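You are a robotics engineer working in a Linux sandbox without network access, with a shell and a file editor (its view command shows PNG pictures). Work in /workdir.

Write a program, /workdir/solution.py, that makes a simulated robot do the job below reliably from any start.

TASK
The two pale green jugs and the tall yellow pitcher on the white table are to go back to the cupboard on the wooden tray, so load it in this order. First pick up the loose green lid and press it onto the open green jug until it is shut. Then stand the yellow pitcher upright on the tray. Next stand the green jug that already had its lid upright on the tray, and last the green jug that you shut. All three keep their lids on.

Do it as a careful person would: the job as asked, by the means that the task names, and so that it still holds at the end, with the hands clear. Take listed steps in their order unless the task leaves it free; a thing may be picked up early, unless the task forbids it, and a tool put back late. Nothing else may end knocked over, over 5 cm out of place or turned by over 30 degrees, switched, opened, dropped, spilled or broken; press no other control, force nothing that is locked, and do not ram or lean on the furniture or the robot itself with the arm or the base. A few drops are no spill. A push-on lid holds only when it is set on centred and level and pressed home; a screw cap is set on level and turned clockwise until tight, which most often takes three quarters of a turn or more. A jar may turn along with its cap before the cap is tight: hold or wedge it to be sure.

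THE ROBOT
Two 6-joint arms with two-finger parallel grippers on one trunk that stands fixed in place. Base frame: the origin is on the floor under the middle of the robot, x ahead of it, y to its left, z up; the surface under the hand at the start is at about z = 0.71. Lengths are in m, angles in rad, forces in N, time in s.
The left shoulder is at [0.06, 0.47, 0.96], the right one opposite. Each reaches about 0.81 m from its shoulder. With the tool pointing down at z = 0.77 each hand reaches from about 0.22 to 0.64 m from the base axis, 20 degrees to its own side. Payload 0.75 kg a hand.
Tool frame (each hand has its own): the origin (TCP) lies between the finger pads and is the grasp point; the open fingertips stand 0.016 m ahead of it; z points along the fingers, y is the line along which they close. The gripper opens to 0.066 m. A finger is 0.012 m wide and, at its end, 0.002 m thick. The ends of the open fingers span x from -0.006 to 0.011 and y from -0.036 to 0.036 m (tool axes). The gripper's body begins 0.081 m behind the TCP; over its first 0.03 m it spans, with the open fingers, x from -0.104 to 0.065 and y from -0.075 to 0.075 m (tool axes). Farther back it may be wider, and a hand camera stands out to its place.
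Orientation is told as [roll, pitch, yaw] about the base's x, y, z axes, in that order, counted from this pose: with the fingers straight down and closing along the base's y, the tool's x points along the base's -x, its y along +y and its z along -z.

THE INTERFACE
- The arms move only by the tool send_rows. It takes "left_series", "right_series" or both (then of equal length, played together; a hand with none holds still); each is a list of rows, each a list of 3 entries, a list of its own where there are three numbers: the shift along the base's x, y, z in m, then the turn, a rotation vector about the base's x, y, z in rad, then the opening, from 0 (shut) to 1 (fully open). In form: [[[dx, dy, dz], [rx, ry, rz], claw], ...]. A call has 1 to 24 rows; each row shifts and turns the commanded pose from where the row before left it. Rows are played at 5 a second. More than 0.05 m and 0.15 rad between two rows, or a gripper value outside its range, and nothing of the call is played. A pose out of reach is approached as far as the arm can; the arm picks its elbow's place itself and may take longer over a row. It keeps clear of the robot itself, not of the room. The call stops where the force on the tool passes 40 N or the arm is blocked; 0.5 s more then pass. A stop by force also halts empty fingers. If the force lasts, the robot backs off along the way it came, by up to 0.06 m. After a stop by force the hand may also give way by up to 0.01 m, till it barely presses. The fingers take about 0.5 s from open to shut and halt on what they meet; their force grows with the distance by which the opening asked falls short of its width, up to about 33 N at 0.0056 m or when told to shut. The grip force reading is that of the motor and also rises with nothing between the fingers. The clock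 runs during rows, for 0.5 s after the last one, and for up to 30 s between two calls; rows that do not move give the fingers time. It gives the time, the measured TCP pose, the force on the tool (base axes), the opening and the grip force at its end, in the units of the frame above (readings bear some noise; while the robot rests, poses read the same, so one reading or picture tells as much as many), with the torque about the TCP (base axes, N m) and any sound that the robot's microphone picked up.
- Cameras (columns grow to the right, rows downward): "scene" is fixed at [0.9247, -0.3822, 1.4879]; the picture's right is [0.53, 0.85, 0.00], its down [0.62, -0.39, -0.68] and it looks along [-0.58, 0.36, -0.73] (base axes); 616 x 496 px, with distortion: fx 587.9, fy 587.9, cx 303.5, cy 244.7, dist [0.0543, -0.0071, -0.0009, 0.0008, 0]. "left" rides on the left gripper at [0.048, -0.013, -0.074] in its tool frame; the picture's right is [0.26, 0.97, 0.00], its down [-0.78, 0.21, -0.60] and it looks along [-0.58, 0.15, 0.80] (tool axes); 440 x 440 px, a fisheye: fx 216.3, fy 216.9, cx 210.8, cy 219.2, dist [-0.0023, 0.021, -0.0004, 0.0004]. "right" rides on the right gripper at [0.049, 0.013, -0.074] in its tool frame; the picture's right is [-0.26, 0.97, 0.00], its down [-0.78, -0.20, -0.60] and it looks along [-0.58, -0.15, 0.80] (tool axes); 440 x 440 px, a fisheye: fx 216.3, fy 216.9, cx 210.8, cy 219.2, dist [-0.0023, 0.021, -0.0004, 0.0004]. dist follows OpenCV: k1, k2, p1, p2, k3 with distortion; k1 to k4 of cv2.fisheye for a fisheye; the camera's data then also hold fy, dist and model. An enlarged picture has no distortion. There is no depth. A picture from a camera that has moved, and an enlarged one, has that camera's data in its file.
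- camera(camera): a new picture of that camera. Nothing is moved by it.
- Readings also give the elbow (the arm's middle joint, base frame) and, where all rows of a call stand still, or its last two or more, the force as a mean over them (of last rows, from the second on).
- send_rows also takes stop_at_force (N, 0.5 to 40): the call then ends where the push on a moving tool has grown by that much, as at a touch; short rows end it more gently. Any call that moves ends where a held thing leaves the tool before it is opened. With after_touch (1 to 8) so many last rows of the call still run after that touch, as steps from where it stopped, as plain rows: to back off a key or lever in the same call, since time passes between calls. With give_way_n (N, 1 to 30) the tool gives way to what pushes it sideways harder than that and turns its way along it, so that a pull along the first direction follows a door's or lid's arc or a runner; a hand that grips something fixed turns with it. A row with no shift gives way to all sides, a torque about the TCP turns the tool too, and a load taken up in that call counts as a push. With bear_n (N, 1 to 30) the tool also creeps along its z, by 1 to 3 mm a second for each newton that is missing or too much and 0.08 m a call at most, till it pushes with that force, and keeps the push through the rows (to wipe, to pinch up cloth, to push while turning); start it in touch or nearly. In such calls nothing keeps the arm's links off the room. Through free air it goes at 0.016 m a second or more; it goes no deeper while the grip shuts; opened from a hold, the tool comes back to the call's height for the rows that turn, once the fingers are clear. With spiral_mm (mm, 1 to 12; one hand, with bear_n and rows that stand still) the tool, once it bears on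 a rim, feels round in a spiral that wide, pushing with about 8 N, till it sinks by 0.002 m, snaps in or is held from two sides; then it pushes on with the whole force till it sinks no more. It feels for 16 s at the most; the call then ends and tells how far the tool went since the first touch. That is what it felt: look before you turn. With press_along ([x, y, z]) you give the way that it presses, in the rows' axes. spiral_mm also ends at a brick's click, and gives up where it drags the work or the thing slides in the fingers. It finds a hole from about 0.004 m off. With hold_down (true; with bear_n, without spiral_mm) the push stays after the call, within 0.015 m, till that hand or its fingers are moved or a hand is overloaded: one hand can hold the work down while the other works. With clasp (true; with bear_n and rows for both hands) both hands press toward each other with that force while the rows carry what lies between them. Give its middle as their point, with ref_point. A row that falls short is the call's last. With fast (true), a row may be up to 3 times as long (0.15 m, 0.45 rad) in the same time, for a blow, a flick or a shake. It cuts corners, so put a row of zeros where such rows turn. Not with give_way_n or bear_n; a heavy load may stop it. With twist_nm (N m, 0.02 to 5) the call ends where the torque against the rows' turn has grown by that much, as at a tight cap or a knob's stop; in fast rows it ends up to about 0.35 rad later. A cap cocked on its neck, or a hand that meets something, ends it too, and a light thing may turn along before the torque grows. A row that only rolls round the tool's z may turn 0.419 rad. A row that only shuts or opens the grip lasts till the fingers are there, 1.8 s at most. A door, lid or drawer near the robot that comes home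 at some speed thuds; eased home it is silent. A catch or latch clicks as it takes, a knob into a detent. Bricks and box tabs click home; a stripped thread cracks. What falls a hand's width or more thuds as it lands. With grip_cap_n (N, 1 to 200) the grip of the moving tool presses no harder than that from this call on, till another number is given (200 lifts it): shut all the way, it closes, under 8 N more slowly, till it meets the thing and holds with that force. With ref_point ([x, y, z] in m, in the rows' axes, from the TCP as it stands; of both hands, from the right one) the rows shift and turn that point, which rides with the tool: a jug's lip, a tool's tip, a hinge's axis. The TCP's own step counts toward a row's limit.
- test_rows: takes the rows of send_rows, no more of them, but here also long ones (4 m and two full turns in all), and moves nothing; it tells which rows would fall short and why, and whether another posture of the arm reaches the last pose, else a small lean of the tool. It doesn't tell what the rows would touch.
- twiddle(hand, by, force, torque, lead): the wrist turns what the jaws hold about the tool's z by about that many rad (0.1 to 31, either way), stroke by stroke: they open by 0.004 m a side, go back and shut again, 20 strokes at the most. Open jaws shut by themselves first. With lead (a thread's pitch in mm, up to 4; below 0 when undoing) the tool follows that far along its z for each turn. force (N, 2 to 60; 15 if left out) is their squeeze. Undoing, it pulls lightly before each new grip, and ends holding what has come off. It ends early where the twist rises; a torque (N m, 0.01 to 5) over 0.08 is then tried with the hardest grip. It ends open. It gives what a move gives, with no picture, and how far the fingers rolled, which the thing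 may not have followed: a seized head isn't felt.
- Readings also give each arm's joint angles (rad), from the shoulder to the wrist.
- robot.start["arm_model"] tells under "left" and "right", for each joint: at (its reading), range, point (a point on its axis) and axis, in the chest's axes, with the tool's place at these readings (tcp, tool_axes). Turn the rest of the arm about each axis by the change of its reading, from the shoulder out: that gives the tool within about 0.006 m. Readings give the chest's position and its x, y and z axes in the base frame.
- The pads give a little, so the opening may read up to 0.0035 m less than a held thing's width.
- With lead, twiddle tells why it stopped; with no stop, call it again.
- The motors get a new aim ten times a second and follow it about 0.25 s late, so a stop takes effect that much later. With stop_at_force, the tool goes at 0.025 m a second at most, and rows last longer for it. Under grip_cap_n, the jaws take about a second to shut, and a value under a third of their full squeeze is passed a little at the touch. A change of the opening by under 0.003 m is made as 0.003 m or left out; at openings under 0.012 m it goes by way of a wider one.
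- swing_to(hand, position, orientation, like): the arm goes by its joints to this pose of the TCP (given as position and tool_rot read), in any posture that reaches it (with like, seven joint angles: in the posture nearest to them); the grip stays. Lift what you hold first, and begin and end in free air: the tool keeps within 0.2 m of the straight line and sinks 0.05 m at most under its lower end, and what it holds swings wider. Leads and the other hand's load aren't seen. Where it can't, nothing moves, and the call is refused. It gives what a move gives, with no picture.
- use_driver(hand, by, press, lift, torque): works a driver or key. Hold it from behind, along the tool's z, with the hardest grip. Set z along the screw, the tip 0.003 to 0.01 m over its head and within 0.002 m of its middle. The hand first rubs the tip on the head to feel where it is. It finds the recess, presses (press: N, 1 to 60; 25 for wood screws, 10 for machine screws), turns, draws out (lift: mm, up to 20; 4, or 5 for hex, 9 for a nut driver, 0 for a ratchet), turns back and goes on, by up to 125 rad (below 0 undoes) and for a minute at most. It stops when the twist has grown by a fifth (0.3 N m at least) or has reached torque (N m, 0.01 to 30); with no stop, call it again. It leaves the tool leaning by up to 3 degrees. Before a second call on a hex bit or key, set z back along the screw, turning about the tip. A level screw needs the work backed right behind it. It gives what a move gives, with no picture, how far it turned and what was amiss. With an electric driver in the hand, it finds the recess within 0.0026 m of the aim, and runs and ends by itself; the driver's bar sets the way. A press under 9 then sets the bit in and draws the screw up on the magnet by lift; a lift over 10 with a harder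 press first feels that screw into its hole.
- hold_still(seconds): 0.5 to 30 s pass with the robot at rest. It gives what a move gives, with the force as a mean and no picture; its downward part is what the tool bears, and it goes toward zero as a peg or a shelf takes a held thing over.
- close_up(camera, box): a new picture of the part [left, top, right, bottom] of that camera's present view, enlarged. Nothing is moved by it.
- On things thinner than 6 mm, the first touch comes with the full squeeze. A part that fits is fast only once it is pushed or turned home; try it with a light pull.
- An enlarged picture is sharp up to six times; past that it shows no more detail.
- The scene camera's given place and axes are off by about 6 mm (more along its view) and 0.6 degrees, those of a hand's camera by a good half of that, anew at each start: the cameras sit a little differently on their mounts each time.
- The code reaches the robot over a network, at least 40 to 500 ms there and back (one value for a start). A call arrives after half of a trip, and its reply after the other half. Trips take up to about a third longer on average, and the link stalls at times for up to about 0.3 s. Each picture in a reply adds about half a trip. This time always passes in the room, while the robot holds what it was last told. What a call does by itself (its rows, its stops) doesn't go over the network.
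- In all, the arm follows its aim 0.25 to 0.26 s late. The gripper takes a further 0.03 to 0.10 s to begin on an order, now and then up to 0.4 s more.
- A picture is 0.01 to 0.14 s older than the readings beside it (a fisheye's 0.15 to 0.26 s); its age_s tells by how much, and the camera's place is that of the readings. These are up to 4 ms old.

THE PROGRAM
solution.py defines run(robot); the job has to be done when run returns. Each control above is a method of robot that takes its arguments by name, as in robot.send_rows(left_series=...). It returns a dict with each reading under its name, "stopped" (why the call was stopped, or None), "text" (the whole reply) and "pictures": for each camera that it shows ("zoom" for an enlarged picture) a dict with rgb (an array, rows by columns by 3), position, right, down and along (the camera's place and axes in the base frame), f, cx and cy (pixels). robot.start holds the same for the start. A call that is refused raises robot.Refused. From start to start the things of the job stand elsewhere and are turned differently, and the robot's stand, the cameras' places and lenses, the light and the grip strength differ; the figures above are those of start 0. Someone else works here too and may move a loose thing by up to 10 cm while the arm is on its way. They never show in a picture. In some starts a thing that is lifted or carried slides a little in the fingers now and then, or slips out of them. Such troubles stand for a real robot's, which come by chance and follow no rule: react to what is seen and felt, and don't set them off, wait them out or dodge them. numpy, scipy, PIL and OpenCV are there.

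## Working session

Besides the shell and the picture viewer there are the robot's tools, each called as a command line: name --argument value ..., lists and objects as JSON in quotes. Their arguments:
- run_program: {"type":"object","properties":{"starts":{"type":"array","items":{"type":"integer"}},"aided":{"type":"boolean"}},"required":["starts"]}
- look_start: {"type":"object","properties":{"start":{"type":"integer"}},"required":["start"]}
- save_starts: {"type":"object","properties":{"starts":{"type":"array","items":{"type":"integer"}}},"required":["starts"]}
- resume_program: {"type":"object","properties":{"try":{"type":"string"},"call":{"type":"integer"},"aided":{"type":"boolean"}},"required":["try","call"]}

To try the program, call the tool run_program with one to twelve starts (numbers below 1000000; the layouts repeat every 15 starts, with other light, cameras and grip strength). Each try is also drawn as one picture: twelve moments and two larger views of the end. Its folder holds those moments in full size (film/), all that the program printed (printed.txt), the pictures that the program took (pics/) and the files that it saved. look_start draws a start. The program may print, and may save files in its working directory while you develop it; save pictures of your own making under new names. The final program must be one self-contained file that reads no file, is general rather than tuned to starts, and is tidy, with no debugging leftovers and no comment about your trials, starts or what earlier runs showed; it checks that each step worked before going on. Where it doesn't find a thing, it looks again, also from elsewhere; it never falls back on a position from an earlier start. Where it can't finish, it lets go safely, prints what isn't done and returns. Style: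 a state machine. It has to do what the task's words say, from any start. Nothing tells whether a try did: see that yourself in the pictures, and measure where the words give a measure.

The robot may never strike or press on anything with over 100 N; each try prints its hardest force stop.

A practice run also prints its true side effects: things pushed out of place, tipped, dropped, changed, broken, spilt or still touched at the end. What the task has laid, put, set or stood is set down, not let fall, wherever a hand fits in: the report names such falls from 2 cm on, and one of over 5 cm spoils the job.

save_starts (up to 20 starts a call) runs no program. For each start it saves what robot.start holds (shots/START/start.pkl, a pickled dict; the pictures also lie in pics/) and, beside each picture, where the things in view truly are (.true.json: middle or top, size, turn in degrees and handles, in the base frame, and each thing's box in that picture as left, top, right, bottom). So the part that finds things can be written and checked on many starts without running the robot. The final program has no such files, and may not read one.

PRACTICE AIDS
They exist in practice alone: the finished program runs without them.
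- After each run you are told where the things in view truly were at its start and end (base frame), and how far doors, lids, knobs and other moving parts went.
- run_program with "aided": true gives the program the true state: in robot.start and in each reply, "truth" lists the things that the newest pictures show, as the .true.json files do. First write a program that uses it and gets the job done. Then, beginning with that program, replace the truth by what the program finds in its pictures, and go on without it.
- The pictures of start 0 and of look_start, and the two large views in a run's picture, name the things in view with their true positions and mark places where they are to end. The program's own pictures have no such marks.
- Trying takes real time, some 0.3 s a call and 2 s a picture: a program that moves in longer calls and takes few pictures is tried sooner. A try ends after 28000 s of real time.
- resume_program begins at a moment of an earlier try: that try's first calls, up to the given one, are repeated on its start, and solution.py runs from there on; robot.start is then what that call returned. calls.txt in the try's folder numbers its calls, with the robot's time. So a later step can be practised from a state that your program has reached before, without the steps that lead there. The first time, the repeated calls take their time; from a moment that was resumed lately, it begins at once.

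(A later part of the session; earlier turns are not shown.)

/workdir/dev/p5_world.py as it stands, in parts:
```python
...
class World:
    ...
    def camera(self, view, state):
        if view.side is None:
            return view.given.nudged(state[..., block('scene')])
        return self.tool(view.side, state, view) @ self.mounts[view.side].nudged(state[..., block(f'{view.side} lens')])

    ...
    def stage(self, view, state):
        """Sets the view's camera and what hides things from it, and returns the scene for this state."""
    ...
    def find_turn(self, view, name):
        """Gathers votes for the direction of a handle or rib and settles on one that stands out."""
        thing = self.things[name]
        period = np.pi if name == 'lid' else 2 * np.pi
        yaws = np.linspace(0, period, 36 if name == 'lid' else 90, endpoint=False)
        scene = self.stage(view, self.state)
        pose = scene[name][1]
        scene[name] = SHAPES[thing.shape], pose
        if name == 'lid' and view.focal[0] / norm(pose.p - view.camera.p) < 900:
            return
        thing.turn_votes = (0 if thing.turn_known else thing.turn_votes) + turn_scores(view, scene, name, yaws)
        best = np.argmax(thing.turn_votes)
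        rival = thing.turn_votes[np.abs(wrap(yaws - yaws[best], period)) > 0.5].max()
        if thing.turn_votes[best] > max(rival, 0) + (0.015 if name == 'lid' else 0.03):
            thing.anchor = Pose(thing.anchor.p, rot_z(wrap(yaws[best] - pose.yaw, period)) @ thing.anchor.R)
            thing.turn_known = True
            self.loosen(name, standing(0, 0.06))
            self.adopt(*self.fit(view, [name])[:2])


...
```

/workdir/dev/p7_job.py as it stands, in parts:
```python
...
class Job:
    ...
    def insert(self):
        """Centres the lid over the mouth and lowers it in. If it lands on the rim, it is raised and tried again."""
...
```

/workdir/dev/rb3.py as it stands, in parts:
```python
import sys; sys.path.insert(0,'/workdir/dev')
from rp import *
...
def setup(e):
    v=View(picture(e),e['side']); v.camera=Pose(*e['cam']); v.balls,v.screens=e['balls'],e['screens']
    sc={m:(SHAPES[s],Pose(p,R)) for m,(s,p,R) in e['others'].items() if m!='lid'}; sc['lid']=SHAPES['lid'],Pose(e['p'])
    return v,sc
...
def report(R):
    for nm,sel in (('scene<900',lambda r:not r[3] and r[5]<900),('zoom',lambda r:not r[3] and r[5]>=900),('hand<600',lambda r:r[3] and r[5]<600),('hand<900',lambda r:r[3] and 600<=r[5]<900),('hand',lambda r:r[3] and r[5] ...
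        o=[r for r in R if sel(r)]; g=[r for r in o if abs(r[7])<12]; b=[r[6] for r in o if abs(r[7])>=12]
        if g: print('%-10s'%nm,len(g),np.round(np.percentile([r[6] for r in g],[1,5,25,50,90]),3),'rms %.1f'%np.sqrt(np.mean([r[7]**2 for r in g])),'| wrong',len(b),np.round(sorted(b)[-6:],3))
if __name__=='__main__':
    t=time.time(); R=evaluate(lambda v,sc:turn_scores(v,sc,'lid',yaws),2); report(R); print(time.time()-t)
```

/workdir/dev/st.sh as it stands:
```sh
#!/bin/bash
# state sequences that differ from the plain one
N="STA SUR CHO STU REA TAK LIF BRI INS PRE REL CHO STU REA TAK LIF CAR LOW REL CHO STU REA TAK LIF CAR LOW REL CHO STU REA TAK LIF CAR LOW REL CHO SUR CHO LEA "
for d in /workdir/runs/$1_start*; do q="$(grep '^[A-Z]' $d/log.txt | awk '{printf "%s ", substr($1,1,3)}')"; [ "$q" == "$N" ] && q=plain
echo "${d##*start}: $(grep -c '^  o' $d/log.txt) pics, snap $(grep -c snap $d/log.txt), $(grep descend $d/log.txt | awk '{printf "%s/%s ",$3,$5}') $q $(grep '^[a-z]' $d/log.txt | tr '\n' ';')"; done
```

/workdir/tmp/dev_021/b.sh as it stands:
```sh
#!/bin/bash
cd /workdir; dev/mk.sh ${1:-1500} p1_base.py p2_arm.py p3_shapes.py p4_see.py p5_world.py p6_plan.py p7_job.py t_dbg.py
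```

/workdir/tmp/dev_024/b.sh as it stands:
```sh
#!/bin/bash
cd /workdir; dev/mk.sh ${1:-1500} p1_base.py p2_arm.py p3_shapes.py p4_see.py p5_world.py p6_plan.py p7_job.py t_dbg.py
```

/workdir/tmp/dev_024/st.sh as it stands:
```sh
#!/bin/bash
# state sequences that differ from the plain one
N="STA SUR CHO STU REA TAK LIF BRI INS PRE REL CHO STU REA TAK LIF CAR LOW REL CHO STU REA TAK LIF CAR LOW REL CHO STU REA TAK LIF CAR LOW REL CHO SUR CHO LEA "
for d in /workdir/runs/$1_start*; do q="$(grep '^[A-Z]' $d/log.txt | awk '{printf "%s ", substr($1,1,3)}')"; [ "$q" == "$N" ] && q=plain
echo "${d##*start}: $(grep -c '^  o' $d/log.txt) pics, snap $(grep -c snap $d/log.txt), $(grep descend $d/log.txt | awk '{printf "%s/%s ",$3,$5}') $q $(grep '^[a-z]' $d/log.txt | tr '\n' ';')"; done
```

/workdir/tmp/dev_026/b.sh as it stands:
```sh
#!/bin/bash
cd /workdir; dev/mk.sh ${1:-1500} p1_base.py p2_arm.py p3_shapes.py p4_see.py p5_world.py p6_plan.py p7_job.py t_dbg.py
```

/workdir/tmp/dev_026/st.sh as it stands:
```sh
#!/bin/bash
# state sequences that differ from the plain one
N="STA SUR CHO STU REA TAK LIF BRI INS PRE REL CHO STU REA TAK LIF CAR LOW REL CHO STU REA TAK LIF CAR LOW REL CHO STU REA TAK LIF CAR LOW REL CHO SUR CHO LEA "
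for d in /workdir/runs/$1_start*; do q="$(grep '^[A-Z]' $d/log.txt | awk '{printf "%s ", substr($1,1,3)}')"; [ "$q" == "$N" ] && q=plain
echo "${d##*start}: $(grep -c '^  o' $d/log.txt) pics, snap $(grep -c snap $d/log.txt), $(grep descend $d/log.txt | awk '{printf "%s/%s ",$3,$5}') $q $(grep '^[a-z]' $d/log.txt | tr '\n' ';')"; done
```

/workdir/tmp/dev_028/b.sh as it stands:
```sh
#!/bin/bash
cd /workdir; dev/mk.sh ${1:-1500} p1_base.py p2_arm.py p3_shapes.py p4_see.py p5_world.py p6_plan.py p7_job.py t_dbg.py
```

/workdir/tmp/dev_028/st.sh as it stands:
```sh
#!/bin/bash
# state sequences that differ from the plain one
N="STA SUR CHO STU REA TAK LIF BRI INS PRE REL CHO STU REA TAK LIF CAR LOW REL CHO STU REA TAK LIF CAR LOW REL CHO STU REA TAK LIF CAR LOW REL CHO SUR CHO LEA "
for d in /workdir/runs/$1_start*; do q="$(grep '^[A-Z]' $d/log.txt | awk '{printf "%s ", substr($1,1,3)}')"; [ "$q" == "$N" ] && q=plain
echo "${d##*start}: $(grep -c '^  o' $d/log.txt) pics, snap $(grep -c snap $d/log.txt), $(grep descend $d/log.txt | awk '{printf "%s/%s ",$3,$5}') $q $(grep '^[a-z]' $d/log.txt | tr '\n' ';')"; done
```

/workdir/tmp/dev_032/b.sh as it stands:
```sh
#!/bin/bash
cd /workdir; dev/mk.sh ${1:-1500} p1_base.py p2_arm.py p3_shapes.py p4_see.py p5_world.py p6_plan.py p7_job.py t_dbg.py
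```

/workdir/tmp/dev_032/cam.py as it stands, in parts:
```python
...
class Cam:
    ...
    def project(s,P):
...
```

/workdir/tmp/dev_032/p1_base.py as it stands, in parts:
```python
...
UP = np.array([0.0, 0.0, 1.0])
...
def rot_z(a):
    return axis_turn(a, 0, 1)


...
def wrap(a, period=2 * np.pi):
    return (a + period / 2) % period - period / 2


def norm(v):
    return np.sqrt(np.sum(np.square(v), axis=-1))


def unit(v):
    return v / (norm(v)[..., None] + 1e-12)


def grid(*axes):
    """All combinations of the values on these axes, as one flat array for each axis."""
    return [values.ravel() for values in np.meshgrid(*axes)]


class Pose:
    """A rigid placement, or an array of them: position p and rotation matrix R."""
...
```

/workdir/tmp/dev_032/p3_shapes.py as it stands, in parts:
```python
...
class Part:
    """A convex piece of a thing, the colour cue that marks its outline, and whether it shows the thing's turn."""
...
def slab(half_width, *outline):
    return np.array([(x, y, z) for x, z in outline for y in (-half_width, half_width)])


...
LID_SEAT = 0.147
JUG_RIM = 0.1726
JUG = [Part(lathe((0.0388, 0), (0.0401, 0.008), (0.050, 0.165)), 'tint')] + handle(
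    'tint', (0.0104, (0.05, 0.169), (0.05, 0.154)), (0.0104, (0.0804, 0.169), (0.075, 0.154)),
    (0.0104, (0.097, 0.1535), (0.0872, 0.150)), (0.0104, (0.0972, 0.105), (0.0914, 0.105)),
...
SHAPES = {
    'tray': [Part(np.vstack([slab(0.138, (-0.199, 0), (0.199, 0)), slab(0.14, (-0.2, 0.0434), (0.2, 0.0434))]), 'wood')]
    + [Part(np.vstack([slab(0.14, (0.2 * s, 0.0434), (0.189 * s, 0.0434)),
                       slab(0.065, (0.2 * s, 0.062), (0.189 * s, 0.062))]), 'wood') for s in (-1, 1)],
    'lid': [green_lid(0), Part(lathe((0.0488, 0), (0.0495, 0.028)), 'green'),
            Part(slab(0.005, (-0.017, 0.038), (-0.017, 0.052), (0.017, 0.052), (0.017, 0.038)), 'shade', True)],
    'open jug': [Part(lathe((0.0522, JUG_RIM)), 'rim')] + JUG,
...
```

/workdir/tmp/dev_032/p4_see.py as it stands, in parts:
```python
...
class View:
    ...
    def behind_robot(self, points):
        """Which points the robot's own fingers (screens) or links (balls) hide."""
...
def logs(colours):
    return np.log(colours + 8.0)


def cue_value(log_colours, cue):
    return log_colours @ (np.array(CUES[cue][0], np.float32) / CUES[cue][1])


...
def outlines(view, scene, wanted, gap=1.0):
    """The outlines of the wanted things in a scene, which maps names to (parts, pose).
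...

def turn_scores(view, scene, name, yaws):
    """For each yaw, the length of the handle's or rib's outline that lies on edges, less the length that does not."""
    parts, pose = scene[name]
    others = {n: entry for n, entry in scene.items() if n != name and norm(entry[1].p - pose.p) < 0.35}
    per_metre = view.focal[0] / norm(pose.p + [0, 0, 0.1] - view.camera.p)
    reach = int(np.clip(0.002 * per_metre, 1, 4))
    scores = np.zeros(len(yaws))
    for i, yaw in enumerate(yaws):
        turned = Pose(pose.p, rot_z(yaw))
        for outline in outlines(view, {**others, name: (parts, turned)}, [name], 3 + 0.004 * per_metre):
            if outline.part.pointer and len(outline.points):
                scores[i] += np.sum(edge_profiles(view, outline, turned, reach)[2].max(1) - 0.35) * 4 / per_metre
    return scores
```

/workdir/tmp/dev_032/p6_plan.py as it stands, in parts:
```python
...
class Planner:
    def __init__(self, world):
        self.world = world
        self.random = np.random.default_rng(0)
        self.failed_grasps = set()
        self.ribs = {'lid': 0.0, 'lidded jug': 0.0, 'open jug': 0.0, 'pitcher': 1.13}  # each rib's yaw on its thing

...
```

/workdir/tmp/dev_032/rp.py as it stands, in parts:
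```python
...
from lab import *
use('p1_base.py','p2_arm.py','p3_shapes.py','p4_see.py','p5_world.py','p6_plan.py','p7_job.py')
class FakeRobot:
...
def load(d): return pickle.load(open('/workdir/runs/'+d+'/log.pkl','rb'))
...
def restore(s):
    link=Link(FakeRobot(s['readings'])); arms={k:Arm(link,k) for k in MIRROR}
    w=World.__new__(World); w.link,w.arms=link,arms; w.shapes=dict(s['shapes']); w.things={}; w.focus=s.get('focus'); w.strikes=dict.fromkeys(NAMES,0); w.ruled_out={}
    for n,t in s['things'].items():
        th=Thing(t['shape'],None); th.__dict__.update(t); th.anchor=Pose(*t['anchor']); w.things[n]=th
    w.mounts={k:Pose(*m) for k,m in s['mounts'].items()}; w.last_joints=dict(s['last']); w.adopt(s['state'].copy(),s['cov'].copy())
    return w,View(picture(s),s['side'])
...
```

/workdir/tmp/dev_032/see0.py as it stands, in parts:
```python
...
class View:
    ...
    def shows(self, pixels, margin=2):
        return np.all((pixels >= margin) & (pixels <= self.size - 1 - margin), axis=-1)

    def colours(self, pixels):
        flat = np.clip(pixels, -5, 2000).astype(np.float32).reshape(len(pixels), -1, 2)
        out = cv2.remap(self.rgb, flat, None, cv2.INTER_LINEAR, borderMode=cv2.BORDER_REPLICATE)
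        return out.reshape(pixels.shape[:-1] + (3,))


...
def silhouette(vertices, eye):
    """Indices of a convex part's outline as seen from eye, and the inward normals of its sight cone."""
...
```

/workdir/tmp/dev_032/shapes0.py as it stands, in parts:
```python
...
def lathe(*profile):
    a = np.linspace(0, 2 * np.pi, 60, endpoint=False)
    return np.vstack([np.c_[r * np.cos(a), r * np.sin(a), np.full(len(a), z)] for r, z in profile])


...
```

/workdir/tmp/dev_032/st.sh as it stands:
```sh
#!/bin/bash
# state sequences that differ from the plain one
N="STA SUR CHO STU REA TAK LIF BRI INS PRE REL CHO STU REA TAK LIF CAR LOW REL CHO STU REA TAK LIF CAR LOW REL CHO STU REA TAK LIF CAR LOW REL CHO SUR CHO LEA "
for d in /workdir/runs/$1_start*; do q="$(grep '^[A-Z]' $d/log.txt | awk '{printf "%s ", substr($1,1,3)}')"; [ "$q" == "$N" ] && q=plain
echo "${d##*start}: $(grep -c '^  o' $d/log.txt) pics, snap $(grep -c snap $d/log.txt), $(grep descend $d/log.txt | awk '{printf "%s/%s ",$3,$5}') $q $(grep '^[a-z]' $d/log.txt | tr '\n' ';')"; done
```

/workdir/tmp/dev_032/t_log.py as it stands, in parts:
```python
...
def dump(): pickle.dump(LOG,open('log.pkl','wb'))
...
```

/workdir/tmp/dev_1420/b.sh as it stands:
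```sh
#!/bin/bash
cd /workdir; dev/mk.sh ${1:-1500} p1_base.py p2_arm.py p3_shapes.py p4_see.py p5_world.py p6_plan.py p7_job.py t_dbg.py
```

```bash
cd /workdir; export OMP_NUM_THREADS=1; cat > dev/rb4.py <<'E'
from rb3 import *
def patch(v,sc,rad=0.021):
    pose=sc['lid'][1]; eye=v.camera.p; c=pose.p+0.045*UP
    axis=unit(c-eye); a=unit(np.cross(axis,[0.01,0.02,1])); b=np.cross(axis,a)
    s,t=grid(*[np.arange(-0.026,0.0261,0.001)]*2); pts=c+np.outer(s,a)+np.outer(t,b)
    walls=silhouette(pose(lathe((rad,0.036),(rad,0.054),count=24)),eye)[1]
    pts=pts[((pts-eye)@walls.T).min(1)>0]
    px=v.project(pts); free=v.shows(px)&~v.behind_robot(pts)
    for m,(parts,p) in sc.items():
        if m=='lid': continue
        for part in parts:
            vs=p(part.vertices)
            if norm(vs.mean(0)-eye)<norm(c-eye) and part.cue not in('wood','rim'): free&=((pts-eye)@silhouette(vs,eye)[1].T).min(1)<-0.002
    return eye-c,pts-eye,logs(v.colours(px[:,None])[:,0]),free
P=[]
for e in D:
    v,sc=setup(e); pm=v.focal[0]/norm(e['p']-v.camera.p)
    P.append((e['d'],e['k'],e['n'],e['side'],e['step'],pm,e['yaw'],*[np.asarray(x,np.float32) for x in patch(v,sc,0.024)]))
pickle.dump(P,open('/workdir/tmp/rbP.pkl','wb'))
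E
cd dev; time python3 rb4.py; cat > rb5.py <<'E'
import sys; sys.path.insert(0,'/workdir/dev')
from rp import *
P=pickle.load(open('/workdir/tmp/rbP.pkl','rb')); yaws=np.linspace(0,np.pi,36,endpoint=False)
def report(R):
    for nm,sel in (('scene<900',lambda r:not r[3] and r[5]<900),('zoom',lambda r:not r[3] and r[5]>=900),('hand<600',lambda r:r[3] and r[5]<600),('hand<900',lambda r:r[3] and 600<=r[5]<900),('hand',lambda r:r[3] and r[5]>=900)):
        o=[r for r in R if sel(r)]; g=[r for r in o if abs(r[7])<12]; b=[r[6] for r in o if abs(r[7])>=12]
        if g: print('%-10s'%nm,len(g),np.round(np.percentile([r[6] for r in g],[1,5,25,50,90]),3),'rms %.1f'%np.sqrt(np.mean([r[7]**2 for r in g])),'| wrong',len(b),np.round(sorted(b)[-6:],3))
def scores(o,rays,col,half=(0.016,0.005,0.007),rad=0.021,w=(0.3,0.4,0.3)):
    # window: rays that pass through a cylinder
    ts=(np.linspace(-0.008,0.008,5)[:,None]-o[2])/rays[:,2]; keep=norm(o[:2]+ts[...,None]*rays[:,:2]).min(0)<rad
    rays=rays[keep]; x=col[keep]@np.array(w); x=x-x.mean()
    R=rot_z(yaws); oo=(o@R)[:,None]; d=rays@R+1e-12
    t1=(-np.sign(d)*half-oo)/d; t2=(np.sign(d)*half-oo)/d
    face=np.where(t1.max(-1)<t2.min(-1),t1.argmax(-1),3)
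    M=face[:,None]==np.arange(4)[:,None]
    return ((M@x)**2/(M.sum(-1)+1)).sum(1)/(x@x+1e-9)
def evaluate(**k):
    R=[]
    for d,kk,n,side,step,pm,yaw,o,rays,col,free in P:
        if free.mean()<0.95: continue
        V=scores(o,rays,col,**k); b=np.argmax(V); riv=V[np.abs(wrap(yaws-yaws[b],np.pi))>0.5].max()
        R.append((d,kk,n,side,step,pm,V[b]-riv,np.degrees(wrap(yaws[b]-yaw,np.pi)),V[b]))
    return R
if __name__=='__main__':
    R=evaluate(); report(R); print([ (r[1],round(r[6],2),round(r[7])) for r in R if r[0].startswith('036') and r[2]=='lid'])
    for r in sorted([r for r in R if abs(r[7])>=12 and r[5]>600],key=lambda r:-r[6])[:12]: print(r)
E
time python3 rb5.py
```

```text
scene<900  573 [0.055 0.139 0.243 0.309 0.504] rms 6.0 | wrong 41 [0.28  0.29  0.291 0.304 0.306 0.315]
zoom       508 [0.1   0.161 0.263 0.363 0.51 ] rms 5.5 | wrong 10 [0.227 0.246 0.251 0.255 0.256 0.269]
hand<600   157 [0.104 0.192 0.356 0.414 0.495] rms 5.2 | wrong 1 [0.106]
hand<900   170 [0.136 0.185 0.232 0.292 0.449] rms 5.2 | wrong 0 []
hand       153 [0.227 0.243 0.324 0.365 0.47 ] rms 5.0 | wrong 1 [0.019]
[(2, np.float64(0.34), -5), (3, np.float64(0.32), -5), (6, np.float64(0.32), -5), (7, np.float64(0.3), -5), (8, np.float64(0.52), -5), (9, np.float64(0.32), -5), (10, np.float64(0.31), -5), (11, np.float64(0.28), -5), (12, np.float64(0.33), -5), (13, np.float64(0.31), -5), (14, np.float64(0.44), -5), (15, np.float64(0.31), -5), (16, np.float64(0.31), -5), (17, np.float64(0.45), -5)]
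('016_start1', 4, 'lidded jug', None, 'survey', np.float64(1690.8268027800598), np.float64(0.26945352124611294), np.float64(-13.033730042959123), np.float64(0.6578284349259488))
('021_start4006', 4, 'lidded jug', None, 'survey', np.float64(1644.9016055941097), np.float64(0.2555111372739554), np.float64(-12.050775677459368), np.float64(0.6382998996834958))
('022_start3004', 4, 'lidded jug', None, 'survey', np.float64(1677.4616723124789), np.float64(0.25471094288615), np.float64(-13.003753001832468), np.float64(0.669442445299428))
('029_start271516', 27, 'lidded jug', None, 'survey', np.float64(1674.8479526142623), np.float64(0.25098746034434694), np.float64(-12.933893770129215), np.float64(0.5800616621987579))
('018_start101', 4, 'lidded jug', None, 'survey', np.float64(1664.8986101905061), np.float64(0.24596880877363914), np.float64(-16.201841284491188), np.float64(0.5225113674598939))
('015_start8', 4, 'lidded jug', None, 'survey', np.float64(1664.7027010813435), np.float64(0.22699622531224783), np.float64(-14.548591440257391), np.float64(0.5627656738608363))
('033_start3022', 4, 'lidded jug', None, 'survey', np.float64(1649.3662274249275), np.float64(0.17654910792408135), np.float64(-20.965447672544247), np.float64(0.5059267142495582))
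('032_start3022', 4, 'lidded jug', None, 'survey', np.float64(1649.3903178489054), np.float64(0.17630684883721942), np.float64(-21.019899454824788), np.float64(0.505694175936312))
('020_start3001', 13, 'lidded jug', None, 'reach', np.float64(637.4533777961883), np.float64(0.02132435312146068), np.float64(-15.74174936909077), np.float64(0.10553541536176743))
('030_start3001', 7, 'lidded jug', None, 'survey', np.float64(638.3514813242998), np.float64(0.02101009681649793), np.float64(-16.365281519933536), np.float64(0.0973638939330562))
('020_start3001', 12, 'lid', 'right', 'reach', np.float64(1084.6753226319533), np.float64(0.018857953357341556), np.float64(-45.0), np.float64(0.08750558365606384))
('030_start3001', 13, 'lidded jug', None, 'reach', np.float64(637.434486335686), np.float64(0.01834275995412396), np.float64(-15.68937822786112), np.float64(0.10249752497652102))
real	0m21.888s
user	0m20.560s
sys	0m1.217s

real	0m12.954s
user	0m10.689s
sys	0m2.256s
```

```bash
cd /workdir/dev; export OMP_NUM_THREADS=1; cat > rb6.py <<'E'
from rb5 import *
for k in (dict(),dict(half=(0.017,0.005,0.007)),dict(half=(0.015,0.005,0.007)),dict(rad=0.019),dict(rad=0.023)):
    R=evaluate(**k); print(k)
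    for n in('lid','lidded jug'):
        for nm,sel in (('scene',lambda r:not r[3] and r[5]<900),('zoom',lambda r:not r[3] and r[5]>=900),('hand',lambda r:r[3])):
            e=np.array([r[7] for r in R if r[2]==n and sel(r) and r[6]>0.1]); m=np.median(e); al=[r[6] for r in R if r[2]==n and sel(r)]
            print('  ',n,nm,len(e),'of',len(al),'bias %.1f'%m,'p50/95/max',np.round(np.percentile(np.abs(e-m),[50,95,100]),1),'margin',np.round(np.percentile(al,[0,1,5,50]),2))
E
python3 rb6.py
```

```text
{}
   lid scene 349 of 351 bias -4.8 p50/95/max [ 0.3  4.9 14.8] margin [0.05 0.12 0.2  0.42]
   lid zoom 438 of 443 bias -5.0 p50/95/max [ 0.1  5.  15. ] margin [0.05 0.1  0.16 0.41]
   lid hand 474 of 475 bias -5.0 p50/95/max [ 0.  5. 10.] margin [0.02 0.17 0.2  0.37]
   lidded jug scene 244 of 263 bias -8.8 p50/95/max [ 1.9  8.  12.6] margin [0.   0.01 0.02 0.25]
   lidded jug zoom 72 of 75 bias -9.2 p50/95/max [ 1.6  6.9 11.8] margin [0.01 0.01 0.16 0.25]
   lidded jug hand 5 of 7 bias -8.4 p50/95/max [1.8 8.2 9.4] margin [0.05 0.05 0.06 0.11]
{'half': (0.017, 0.005, 0.007)}
   lid scene 348 of 351 bias -4.8 p50/95/max [0.3 5.1 9.8] margin [0.06 0.13 0.23 0.42]
   lid zoom 439 of 443 bias -5.0 p50/95/max [ 0.2  5.1 10. ] margin [0.08 0.13 0.21 0.44]
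   lid hand 472 of 475 bias -5.0 p50/95/max [ 0.  5. 10.] margin [0.02 0.14 0.19 0.36]
   lidded jug scene 244 of 263 bias -8.5 p50/95/max [ 2.   7.3 12.4] margin [0.01 0.01 0.03 0.26]
   lidded jug zoom 73 of 75 bias -8.8 p50/95/max [ 1.8  6.  17.2] margin [0.01 0.01 0.18 0.26]
   lidded jug hand 6 of 7 bias -8.7 p50/95/max [2.4 5.  5.3] margin [0.06 0.07 0.08 0.13]
{'half': (0.015, 0.005, 0.007)}
   lid scene 346 of 351 bias -4.7 p50/95/max [ 0.4  5.  19.7] margin [0.03 0.09 0.15 0.39]
   lid zoom 423 of 443 bias -4.9 p50/95/max [ 0.3  5.1 19.9] margin [0.03 0.07 0.12 0.37]
   lid hand 474 of 475 bias -5.0 p50/95/max [ 0.  5. 10.] margin [0.03 0.15 0.19 0.34]
   lidded jug scene 228 of 263 bias -9.0 p50/95/max [ 1.8 11.7 12.9] margin [0.01 0.01 0.03 0.23]
   lidded jug zoom 72 of 75 bias -9.1 p50/95/max [ 1.5  7.  21.9] margin [0.01 0.01 0.13 0.23]
   lidded jug hand 4 of 7 bias -8.0 p50/95/max [0.9 8.5 9.8] margin [0.07 0.07 0.07 0.11]
{'rad': 0.019}
   lid scene 349 of 351 bias -4.9 p50/95/max [ 0.3  5.  10. ] margin [0.06 0.17 0.23 0.46]
   lid zoom 440 of 443 bias -5.0 p50/95/max [ 0.1  5.  15. ] margin [0.08 0.12 0.19 0.44]
   lid hand 474 of 475 bias -5.0 p50/95/max [ 0.  5. 10.] margin [0.01 0.18 0.24 0.4 ]
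   lidded jug scene 246 of 263 bias -8.7 p50/95/max [ 1.9  8.  12.7] margin [0.01 0.02 0.04 0.27]
   lidded jug zoom 73 of 75 bias -9.2 p50/95/max [ 1.7  6.9 11.9] margin [0.01 0.02 0.14 0.27]
   lidded jug hand 6 of 7 bias -9.1 p50/95/max [1.9 7.2 8.7] margin [0.05 0.06 0.07 0.13]
{'rad': 0.023}
   lid scene 345 of 351 bias -4.7 p50/95/max [ 0.3  4.9 14.7] margin [0.02 0.08 0.17 0.38]
   lid zoom 435 of 443 bias -5.0 p50/95/max [ 0.2  5.  15. ] margin [0.03 0.07 0.13 0.38]
   lid hand 472 of 475 bias -5.0 p50/95/max [ 0.  5. 10.] margin [0.02 0.11 0.16 0.34]
   lidded jug scene 241 of 263 bias -8.8 p50/95/max [ 1.9  8.1 12.6] margin [0.   0.01 0.03 0.23]
   lidded jug zoom 72 of 75 bias -9.2 p50/95/max [ 1.6  6.9 11.8] margin [0.01 0.01 0.13 0.23]
   lidded jug hand 4 of 7 bias -8.0 p50/95/max [0.9 3.4 3.8] margin [0.05 0.05 0.06 0.1 ]
```

```bash
cd /workdir; export OMP_NUM_THREADS=1; cp -r dev tmp/dev_035; python3 - <<'E'
import sys; sys.path.insert(0,'dev'); from ed import sub
sub('p3_shapes.py',
("JUG_RIM = 0.1726\n","JUG_RIM = 0.1726\nRIB_MIDDLE, RIB_HALF = 0.045 * UP, np.array([0.017, 0.005, 0.007])\n"),
("Part(slab(0.005, (-0.017, 0.038), (-0.017, 0.052), (0.017, 0.052), (0.017, 0.038)), 'shade', True)],",
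 "Part(RIB_MIDDLE + RIB_HALF * list(product((-1, 1), repeat=3)), 'shade', True)],"))
sub('p4_see.py',
("def turn_scores(view, scene, name, yaws):","def handle_scores(view, scene, name, yaws):"),
("the length of the handle's or rib's outline that","the length of the handle's outline that"))
open('dev/p4_see.py','a').write('''

def rib_scores(view, scene, name, yaws):
    """For each yaw, the share of the shading on the middle of the lid that the faces of its rib account for."""
    middle = scene[name][1].p + RIB_MIDDLE
    eye, window = view.camera.p - middle, lathe((0.02, -0.008), (0.02, 0.008), count=24)
    outline = outlines(view, {**scene, name: ([Part(window, 'shade')], Pose(middle))}, [name])[0]
    if outline.hidden > 0.5 * len(outline.points):
        return np.zeros(len(yaws))
    rays = np.stack(grid(*[np.arange(-0.05, 0.05, 0.001)] * 2, 0), -1) - eye
    rays = rays[((rays @ silhouette(window, eye)[1].T).min(1) > 0) & ~view.behind_robot(view.camera.p + rays)]
    shade = cue_value(logs(view.colours(view.project(view.camera.p + rays))), 'shade')
    shade -= shade.mean()
    eye, rays = (eye @ rot_z(yaws))[:, None], rays @ rot_z(yaws) + 1e-12
    enters, leaves = ((side * np.sign(rays) * RIB_HALF - eye) / rays for side in (-1, 1))
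    faces = np.where(enters.max(-1) < leaves.min(-1), enters.argmax(-1), 3)[:, None] == np.arange(4)[:, None]
    return np.sum((faces @ shade) ** 2 / (faces.sum(-1) + 1), 1) / (shade @ shade + 1e-9)
''')
sub('p5_world.py',
(("        period = np.pi if name == 'lid' else 2 * np.pi","            thing.anchor = Pose(thing.anchor.p, rot_z(wrap(yaws[best]"),
"""        scores, period, lead = (rib_scores, np.pi, 0.15) if name == 'lid' else (handle_scores, 2 * np.pi, 0.03)
        yaws = np.linspace(0, period, 90, endpoint=False)
        scene = self.stage(view, self.state)
        pose = scene[name][1]
        scene[name] = SHAPES[thing.shape], pose
        thing.turn_votes = (0 if thing.turn_known else thing.turn_votes) + scores(view, scene, name, yaws)
        best = np.argmax(thing.turn_votes)
        rival = thing.turn_votes[np.abs(wrap(yaws - yaws[best], period)) > 0.5].max()
        if thing.turn_votes[best] > max(rival, 0) + lead:
"""))
sub('p6_plan.py',("'lidded jug': 0.0, 'open jug': 0.0, 'pitcher': 1.13}  # each rib's yaw on its thing","'lidded jug': -0.15, 'open jug': 0.0, 'pitcher': 1.13}  # each rib's yaw on its thing"))
E
awk 'length>120{print FILENAME": "FNR}' dev/p[0-7]_*.py; sed -i 's/w.ruled_out={}/w.ruled_out={}; w.set_down=set()/' dev/rp.py
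cat > dev/rb7.py <<'E'
from rb3 import *
yaws=np.linspace(0,np.pi,90,endpoint=False); R=[]; t=time.time()
for e in D:
    v,sc=setup(e); V=rib_scores(v,sc,'lid',yaws); b=np.argmax(V); riv=V[np.abs(wrap(yaws-yaws[b],np.pi))>0.5].max()
    R.append((e['d'],e['k'],e['n'],e['side'],e['step'],round(v.focal[0]/norm(e['p']-v.camera.p)),round(V[b]-riv,2),round(np.degrees(wrap(yaws[b]-e['yaw'],np.pi))+(5 if e['n']=='lid' else 9),1)))
print((time.time()-t)/len(D))
for n in('lid','lidded jug'):
    for nm,sel in (('scene',lambda r:not r[3] and r[5]<900),('zoom',lambda r:not r[3] and r[5]>=900),('hand',lambda r:r[3] and r[4]!='take'),('take',lambda r:r[3] and r[4]=='take')):
        e=np.array([r[7] for r in R if r[2]==n and sel(r) and r[6]>0.15]); al=[r[6] for r in R if r[2]==n and sel(r)]
        if len(e): print('  ',n,nm,len(e),'of',len(al),'zero',al.count(0),'bias %.1f'%np.median(e),'p50/95/max',np.round(np.percentile(np.abs(e),[50,95,100]),1),'margin',np.round(np.percentile([a for a in al if a],[0,1,5,50]),2))
for r in sorted([r for r in R if r[6]>0.15],key=lambda r:-abs(r[7]))[:14]: print(*r)
E
cd dev; python3 rb7.py
```

```text
0.038328705127343446
   lid scene 369 of 375 zero 1 bias 1.5 p50/95/max [ 1.5  5.  10. ] margin [0.06 0.13 0.23 0.44]
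   lid zoom 487 of 505 zero 13 bias 1.0 p50/95/max [ 1.   3.3 14. ] margin [0.09 0.16 0.21 0.45]
   lid hand 432 of 487 zero 45 bias 0.0 p50/95/max [1. 4. 9.] margin [0.01 0.1  0.2  0.37]
   lid take 96 of 96 zero 0 bias -0.6 p50/95/max [1.  2.  2.2] margin [0.18 0.19 0.23 0.34]
   lidded jug scene 231 of 285 zero 11 bias 0.3 p50/95/max [ 1.5  6.9 11.7] margin [0.01 0.01 0.08 0.26]
   lidded jug zoom 72 of 90 zero 15 bias -0.1 p50/95/max [ 1.5  5.  14. ] margin [0.01 0.01 0.19 0.27]
   lidded jug hand 3 of 15 zero 6 bias 2.3 p50/95/max [2.3 3.2 3.3] margin [0.05 0.05 0.07 0.13]
031_start3007 21 lid None take 1633 0.18 14.0
032_start3022 4 lidded jug None survey 1649 0.24 -14.0
033_start3022 4 lidded jug None survey 1649 0.23 -14.0
033_start3022 13 lidded jug None reach 546 0.25 -11.7
032_start3022 13 lidded jug None reach 546 0.26 -11.6
025_start3007 17 lid None take 616 0.27 10.0
032_start3022 10 lidded jug None reach 546 0.21 -9.9
033_start3022 16 lidded jug None take 546 0.23 -9.8
032_start3022 16 lidded jug None take 546 0.23 -9.7
033_start3022 10 lidded jug None reach 546 0.2 -9.6
018_start104 9 lid left survey 435 0.28 9.0
018_start104 13 lid left survey 432 0.25 9.0
023_start217554 14 lidded jug None take 593 0.26 9.0
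023_start217554 11 lidded jug None reach 593 0.25 8.9
```

```bash
cd /workdir; rm tmp/rb0.pkl; dev/b.sh; df -h /workdir | tail -1
```

```text
built
/dev/vda        252G   13G   69G  16% /
```

run_program --starts '[193847,5001,5002,5003,5004,5005,5006,5007,5008,5009,5010,5012]' --aided true

```text
start 193847: the program ran to its end; ended at 492 s after 261 calls; force stops 0; side effects: none; picture: runs/037_start193847/film.png
truly, at the start (base frame, m): jug middle [0.338, -0.14, 0.797], turned -135.0 degrees; pitcher middle [0.493, -0.281, 0.826], turned -135.0 degrees; tray top [0.578, -0.055, 0.719], turned -45.0 degrees; jug middle [0.662, 0.242, 0.797], turned -34.0 degrees; pitcher lid middle [0.508, -0.296, 0.938], turned -135.0 degrees; jug lid middle [0.536, -0.013, 0.745], turned -135.0 degrees; wooden tray middle [0.578, -0.055, 0.741], turned -45.0 degrees; jug lid middle [0.672, 0.258, 0.882], turned -34.0 degrees
truly, at the end (base frame, m): jug middle [0.439, -0.004, 0.806], turned -122.0 degrees; pitcher middle [0.601, -0.162, 0.835], turned -72.0 degrees; tray top [0.578, -0.055, 0.719], turned -45.0 degrees; jug middle [0.598, -0.012, 0.806], turned -33.0 degrees

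start 5001: the program ran to its end; ended at 433 s after 252 calls; force stops 0; side effects: none; picture: runs/037_start5001/film.png
truly, at the start (base frame, m): jug middle [0.381, -0.237, 0.797], turned -90.0 degrees; pitcher middle [0.589, -0.227, 0.826], turned -90.0 degrees; tray top [0.49, -0.007, 0.719], turned 0.0 degrees; jug middle [0.322, 0.268, 0.797], turned 114.0 degrees; jug lid middle [0.304, 0.26, 0.882], turned 114.0 degrees; pitcher lid middle [0.61, -0.227, 0.938], turned -90.0 degrees; jug lid middle [0.43, -0.007, 0.745], turned -90.0 degrees; wooden tray middle [0.49, -0.007, 0.741], turned 0.0 degrees
truly, at the end (base frame, m): jug middle [0.352, -0.07, 0.806], turned -75.0 degrees; pitcher middle [0.57, -0.051, 0.835], turned -78.0 degrees; tray top [0.49, -0.007, 0.719], turned 0.0 degrees; jug middle [0.485, 0.062, 0.806], turned 113.0 degrees

start 5002: the program ran to its end; ended at 386 s after 263 calls; force stops 0; side effects: none; picture: runs/037_start5002/film.png
truly, at the start (base frame, m): jug middle [0.302, -0.095, 0.797], turned -135.0 degrees; pitcher middle [0.456, -0.235, 0.826], turned -135.0 degrees; tray top [0.542, -0.01, 0.719], turned -45.0 degrees; jug middle [0.611, 0.333, 0.797], turned 129.0 degrees; pitcher lid middle [0.471, -0.25, 0.938], turned -135.0 degrees; jug lid middle [0.499, 0.033, 0.745], turned -135.0 degrees; jug lid middle [0.596, 0.32, 0.882], turned 129.0 degrees; wooden tray middle [0.542, -0.01, 0.741], turned -45.0 degrees
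truly, at the end (base frame, m): jug middle [0.404, 0.039, 0.806], turned -120.0 degrees; pitcher middle [0.564, -0.11, 0.835], turned -73.0 degrees; tray top [0.542, -0.01, 0.719], turned -45.0 degrees; jug middle [0.581, 0.061, 0.806], turned 128.0 degrees

start 5003: the program ran to its end; ended at 472 s after 261 calls; force stops 0; side effects: none; picture: runs/037_start5003/film.png
truly, at the start (base frame, m): jug middle [0.431, -0.334, 0.797], turned -90.0 degrees; pitcher middle [0.639, -0.324, 0.826], turned -90.0 degrees; tray top [0.54, -0.104, 0.719], turned 0.0 degrees; jug middle [0.374, 0.235, 0.797], turned 159.0 degrees; jug lid middle [0.367, 0.217, 0.882], turned 159.0 degrees; jug lid middle [0.48, -0.104, 0.745], turned -90.0 degrees; pitcher lid middle [0.66, -0.324, 0.938], turned -90.0 degrees; wooden tray middle [0.54, -0.104, 0.741], turned 0.0 degrees
truly, at the end (base frame, m): jug middle [0.404, -0.17, 0.806], turned -65.0 degrees; pitcher middle [0.622, -0.146, 0.835], turned -77.0 degrees; tray top [0.54, -0.104, 0.719], turned 0.0 degrees; jug middle [0.538, -0.037, 0.806], turned 113.0 degrees

start 5004: the program ran to its end; ended at 455 s after 251 calls; force stops 0; side effects: none; picture: runs/037_start5004/film.png
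truly, at the start (base frame, m): jug middle [0.43, -0.394, 0.797], turned -90.0 degrees; pitcher middle [0.639, -0.384, 0.826], turned -90.0 degrees; tray top [0.54, -0.164, 0.719], turned 0.0 degrees; jug middle [0.393, 0.135, 0.797], turned -132.0 degrees; jug lid middle [0.407, 0.122, 0.882], turned -132.0 degrees; pitcher lid middle [0.66, -0.384, 0.938], turned -90.0 degrees; jug lid middle [0.48, -0.164, 0.745], turned -90.0 degrees; wooden tray middle [0.54, -0.164, 0.741], turned 0.0 degrees
truly, at the end (base frame, m): jug middle [0.408, -0.228, 0.806], turned -62.0 degrees; pitcher middle [0.64, -0.207, 0.835], turned -77.0 degrees; tray top [0.54, -0.164, 0.719], turned 0.0 degrees; jug middle [0.503, -0.099, 0.806], turned -86.0 degrees; jug lid middle [0.425, -0.219, 0.891], turned -48.0 degrees

start 5005: the program ran to its end; ended at 363 s after 247 calls; force stops 0; side effects: none; picture: runs/037_start5005/film.png
truly, at the start (base frame, m): jug middle [0.431, -0.303, 0.797], turned -90.0 degrees; pitcher middle [0.639, -0.293, 0.826], turned -90.0 degrees; tray top [0.54, -0.073, 0.719], turned 0.0 degrees; jug middle [0.386, 0.225, 0.797], turned -46.0 degrees; jug lid middle [0.4, 0.238, 0.882], turned -46.0 degrees; jug lid middle [0.48, -0.073, 0.745], turned -90.0 degrees; pitcher lid middle [0.66, -0.293, 0.938], turned -90.0 degrees; wooden tray middle [0.54, -0.073, 0.741], turned 0.0 degrees
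truly, at the end (base frame, m): jug middle [0.403, -0.139, 0.806], turned -75.0 degrees; pitcher middle [0.64, -0.118, 0.835], turned -74.0 degrees; tray top [0.54, -0.073, 0.719], turned 0.0 degrees; jug middle [0.53, 0.004, 0.806], turned -161.0 degrees

start 5006: the program ran to its end; ended at 397 s after 257 calls; force stops 0; side effects: none; picture: runs/037_start5006/film.png
truly, at the start (base frame, m): jug middle [0.296, -0.101, 0.797], turned -135.0 degrees; pitcher middle [0.45, -0.241, 0.826], turned -135.0 degrees; tray top [0.536, -0.015, 0.719], turned -45.0 degrees; jug middle [0.692, 0.332, 0.797], turned 111.0 degrees; pitcher lid middle [0.465, -0.256, 0.938], turned -135.0 degrees; jug lid middle [0.494, 0.027, 0.745], turned -135.0 degrees; wooden tray middle [0.536, -0.015, 0.741], turned -45.0 degrees; jug lid middle [0.674, 0.325, 0.882], turned 111.0 degrees
truly, at the end (base frame, m): jug middle [0.398, 0.041, 0.806], turned -124.0 degrees; pitcher middle [0.561, -0.117, 0.835], turned -75.0 degrees; tray top [0.536, -0.015, 0.719], turned -45.0 degrees; jug middle [0.582, 0.033, 0.806], turned 66.0 degrees

start 5007: the program ran to its end; ended at 370 s after 281 calls; force stops 0; side effects: none; picture: runs/037_start5007/film.png
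truly, at the start (base frame, m): jug middle [0.431, -0.333, 0.797], turned -90.0 degrees; pitcher middle [0.639, -0.323, 0.826], turned -90.0 degrees; tray top [0.54, -0.103, 0.719], turned 0.0 degrees; jug middle [0.414, 0.158, 0.797], turned 8.0 degrees; jug lid middle [0.411, 0.177, 0.882], turned 8.0 degrees; jug lid middle [0.48, -0.103, 0.745], turned -90.0 degrees; pitcher lid middle [0.66, -0.323, 0.938], turned -90.0 degrees; wooden tray middle [0.54, -0.103, 0.741], turned 0.0 degrees
truly, at the end (base frame, m): jug middle [0.405, -0.168, 0.806], turned -73.0 degrees; pitcher middle [0.629, -0.156, 0.835], turned -27.0 degrees; jug middle [0.52, -0.056, 0.806], turned 5.0 degrees

start 5008: the program ran to its end; ended at 369 s after 239 calls; force stops 0; side effects: none; picture: runs/037_start5008/film.png
truly, at the start (base frame, m): jug middle [0.431, -0.298, 0.797], turned -90.0 degrees; pitcher middle [0.639, -0.288, 0.826], turned -90.0 degrees; tray top [0.54, -0.068, 0.719], turned 0.0 degrees; jug middle [0.393, 0.232, 0.797], turned -127.0 degrees; jug lid middle [0.409, 0.22, 0.882], turned -127.0 degrees; pitcher lid middle [0.66, -0.288, 0.938], turned -90.0 degrees; jug lid middle [0.48, -0.068, 0.745], turned -90.0 degrees; wooden tray middle [0.54, -0.068, 0.741], turned 0.0 degrees
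truly, at the end (base frame, m): jug middle [0.408, -0.131, 0.806], turned -78.0 degrees; pitcher middle [0.644, -0.114, 0.835], turned -74.0 degrees; tray top [0.54, -0.068, 0.719], turned 0.0 degrees; jug middle [0.501, 0.0, 0.806], turned -104.0 degrees

start 5009: the program ran to its end; ended at 415 s after 259 calls; force stops 0; side effects: none; picture: runs/037_start5009/film.png
truly, at the start (base frame, m): jug middle [0.38, -0.261, 0.797], turned -90.0 degrees; pitcher middle [0.589, -0.251, 0.826], turned -90.0 degrees; tray top [0.49, -0.031, 0.719], turned 0.0 degrees; jug middle [0.369, 0.238, 0.797], turned 46.0 degrees; jug lid middle [0.355, 0.252, 0.882], turned 46.0 degrees; pitcher lid middle [0.61, -0.251, 0.938], turned -90.0 degrees; jug lid middle [0.43, -0.031, 0.745], turned -90.0 degrees; wooden tray middle [0.49, -0.031, 0.741], turned 0.0 degrees
truly, at the end (base frame, m): jug middle [0.357, -0.099, 0.806], turned -60.0 degrees; pitcher middle [0.573, -0.082, 0.835], turned -62.0 degrees; tray top [0.49, -0.031, 0.719], turned 0.0 degrees; jug middle [0.489, 0.034, 0.806], turned 102.0 degrees

start 5010: the program ran to its end; ended at 375 s after 248 calls; force stops 0; side effects: none; picture: runs/037_start5010/film.png
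truly, at the start (base frame, m): jug middle [0.38, -0.235, 0.797], turned -90.0 degrees; pitcher middle [0.589, -0.225, 0.826], turned -90.0 degrees; tray top [0.49, -0.005, 0.719], turned 0.0 degrees; jug middle [0.35, 0.243, 0.797], turned 164.0 degrees; jug lid middle [0.344, 0.224, 0.882], turned 164.0 degrees; pitcher lid middle [0.61, -0.225, 0.938], turned -90.0 degrees; jug lid middle [0.43, -0.005, 0.745], turned -90.0 degrees; wooden tray middle [0.49, -0.005, 0.741], turned 0.0 degrees
truly, at the end (base frame, m): jug middle [0.354, -0.075, 0.806], turned -59.0 degrees; pitcher middle [0.571, -0.053, 0.835], turned -61.0 degrees; tray top [0.49, -0.005, 0.719], turned 0.0 degrees; jug middle [0.481, 0.062, 0.806], turned 112.0 degrees

start 5012: the program ran to its end; ended at 543 s after 310 calls; force stops 0; side effects: none; picture: runs/037_start5012/film.png
truly, at the start (base frame, m): jug middle [0.338, -0.14, 0.797], turned -135.0 degrees; pitcher middle [0.493, -0.281, 0.826], turned -135.0 degrees; tray top [0.578, -0.055, 0.719], turned -45.0 degrees; jug middle [0.661, 0.242, 0.797], turned -34.0 degrees; pitcher lid middle [0.508, -0.295, 0.938], turned -135.0 degrees; jug lid middle [0.536, -0.013, 0.745], turned -135.0 degrees; wooden tray middle [0.578, -0.055, 0.741], turned -45.0 degrees
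truly, at the end (base frame, m): jug middle [0.438, -0.001, 0.806], turned -127.0 degrees; pitcher middle [0.605, -0.158, 0.835], turned -77.0 degrees; tray top [0.579, -0.055, 0.719], turned -45.0 degrees; jug middle [0.597, -0.011, 0.806], turned -35.0 degrees
```

```bash
cd /workdir; dev/st.sh 037; for s in 5012 5007; do grep -n "^[A-Z]\|grasp" runs/037_start$s/log.txt | cut -c1-70 | paste -sd' ' | cut -c1-2600; done
```

```text
193847: 105 pics, snap 1, 26.3/2.5 1.0/9.7 2.7/10.7 2.8/9.8  plain 
5001: 105 pics, snap 1, 25.0/1.8 2.8/10.9 1.2/10.9 1.9/8.0  plain 
5002: 108 pics, snap 1, 24.9/5.4 -1.7/7.5 0.8/7.8 3.0/7.0  plain 
5003: 108 pics, snap 1, 25.0/2.1 2.2/7.7 1.8/5.3 2.0/7.5  plain 
5004: 105 pics, snap 1, 24.7/5.8 -0.4/4.5 2.0/7.3 3.5/8.7  plain 
5005: 102 pics, snap 1, 25.3/-0.1 3.3/11.1 -0.5/9.4 2.7/7.7  plain 
5006: 105 pics, snap 1, 25.5/7.7 1.0/7.0 1.0/8.4 3.6/8.6  plain 
5007: 114 pics, snap 1, 12.3/14.8 24.7/3.4 0.2/10.0 3.3/8.2 3.0/6.9  STA SUR CHO STU REA TAK LIF BRI INS BRI INS PRE REL CHO STU REA TAK LIF CAR LOW REL CHO STU REA TAK LIF CAR LOW REL CHO STU REA TAK LIF CAR LOW REL CHO SUR CHO LEA  
5008: 105 pics, snap 1, 25.1/0.4 -0.4/4.8 -0.5/7.6 5.2/7.8  plain 
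5009: 108 pics, snap 1, 25.6/8.1 3.6/10.2 1.5/2.7 3.1/6.0  plain 
5010: 105 pics, snap 1, 24.7/0.6 1.3/5.0 -1.3/5.7 1.5/6.1  plain 
5012: 111 pics, snap 1, 4.6/14.4 25.0/7.6 5.1/8.1 1.9/8.6 0.7/7.8  plain 
1:START None call 0 t 0  2:SURVEY None call 6 t 20  9:CHOOSE None call 12 t 20  10:STUDY lid call 12 t 20  11:   grasp left 1 lean 45 d skew -11 rib v -2.0 16:REACH lid call 19 t 45 w 0.0660 17:   grasp left 1 lean 45 d skew -11 rib v -1.8 24:TAKE lid call 27 t 57 w 0.0660 28:LIFT lid call 47 t 90 w 0.0092 32:BRING lid call 51 t 93 w 0.0092 36:INSERT lid call 55 t 101 w 0.0092 48:PRESS lid call 120 t 184 w 0.0092 50:RELEASE open jug call 126 t 192 w 0.0092 54:CHOOSE open jug call 131 t 198 w 0.0342 55:STUDY pitcher call 131 t 198 w 0.0342 56:   grasp right 1 lean 80 U skew 0 handle v -0.4 59:REACH pitcher call 137 t 215 w 0.0660 60:   grasp right 1 lean 80 U skew 0 handle v -0.3 67:TAKE pitcher call 146 t 236 w 0.0660 71:LIFT pitcher call 156 t 260 w 0.0110 75:CARRY pitcher call 160 t 264 w 0.0108 76:LOWER pitcher call 164 t 282 w 0.0108 84:RELEASE pitcher call 184 t 307 w 0.0108 88:CHOOSE pitcher call 189 t 312 w 0.0338 89:STUDY lidded jug call 189 t 312 w 0.0338 90:   grasp left -1 lean 80 d skew 0 handle v -0.6 93:REACH lidded jug call 196 t 336 w 0.0660 94:   grasp left -1 lean 80 d skew 0 handle v -0.6 101:TAKE lidded jug call 206 t 358 w 0.0660 105:LIFT lidded jug call 216 t 381 w 0.0080 109:CARRY lidded jug call 220 t 384 w 0.0080 110:LOWER lidded jug call 223 t 397 w 0.0080 118:RELEASE lidded jug call 242 t 421 w 0.0080 122:CHOOSE lidded jug call 248 t 430 w 0.0340 123:STUDY open jug call 248 t 430 w 0.0340 124:   grasp left 1 lean 70 d skew 11 handle v -0.8 127:REACH open jug call 254 t 444 w 0.0660 128:   grasp left 1 lean 70 d skew 11 handle v -0.8 135:TAKE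 open jug call 262 t 460 w 0.0660 139:LIFT open jug call 272 t 482 w 0.0080 143:CARRY open jug call 276 t 484 w 0.0080 144:LOWER open jug call 278 t 494 w 0.0080 152:RELEASE open jug call 297 t 517 w 0.0080 156:CHOOSE open jug call 302 t 522 w 0.0340 157:SURVEY open jug call 302 t 522 w 0.0340 163:CHOOSE open jug call 310 t 535  164:LEAVE open jug call 310 t 535 
1:START None call 0 t 0  2:SURVEY None call 6 t 16  9:CHOOSE None call 12 t 16  10:STUDY lid call 12 t 16  11:   grasp right 1 lean 15 d skew 0 rib v 1.0 16:REACH lid call 18 t 33 w 0.0659 17:   grasp right 1 lean 15 d skew 0 rib v 1.0 24:TAKE lid call 26 t 40 w 0.0659 28:LIFT lid call 35 t 54 w 0.0092 32:BRING lid call 39 t 56 w 0.0092 36:INSERT lid call 44 t 64 w 0.0092 44:BRING lid call 75 t 94 w 0.0092 48:INSERT lid call 79 t 98 w 0.0092 53:PRESS lid call 99 t 121 w 0.0092 55:RELEASE open jug call 107 t 127 w 0.0092 59:CHOOSE open jug call 112 t 132 w 0.0344 60:STUDY pitcher call 112 t 132 w 0.0344 61:   grasp right 1 lean 70 U skew 23 handle v -1.1 64:REACH pitcher call 116 t 140 w 0.0659 65:   grasp right 1 lean 70 U skew 23 handle v -1.1 72:TAKE pitcher call 124 t 155 w 0.0659 76:LIFT pitcher call 133 t 171 w 0.0118 80:CARRY pitcher call 137 t 173 w 0.0115 81:LOWER pitcher call 139 t 181 w 0.0115 89:RELEASE pitcher call 158 t 196 w 0.0115 93:CHOOSE pitcher call 163 t 200 w 0.0344 94:STUDY lidded jug call 163 t 200 w 0.0344 95:   grasp right 1 lean 60 U skew 11 handle v -0.7 98:REACH lidded jug call 168 t 214 w 0.0659 99:   grasp right 1 lean 60 U skew 11 handle v -0.6 106:TAKE lidded jug call 176 t 229 w 0.0659 110:LIFT lidded jug call 186 t 245 w 0.0081 114:CARRY lidded jug call 190 t 247 w 0.0081 115:LOWER lidded jug call 193 t 256 w 0.0081 123:RELEASE lidded jug call 213 t 272 w 0.0081 127:CHOOSE lidded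 jug call 218 t 277 w 0.0340 128:STUDY open jug call 218 t 277 w 0.0340 129:   grasp right 1 lean 80 U skew 0 handle v -0.1 132:REACH open jug call 223 t 290 w 0.0659 133:   grasp right 1 lean 80 U skew 0 handle v -0.1 140:TAKE open jug call 231 t 304 w 0.0659 144:LIFT open jug call 242 t 323 w 0.0081 148:CARRY open jug call 246 t 325 w 0.0081 149:LOWER open jug call 249 t 335 w 0.0081 157:RELEASE open jug call 268 t 350 w 0.0081 161:CHOOSE open jug call 273 t 355 w 0.0344 162:SURVEY open jug call 273 t 355 w 0.0344 168:CHOOSE open jug call 281 t 365  169:LEAVE open jug call 281 t 365 
```

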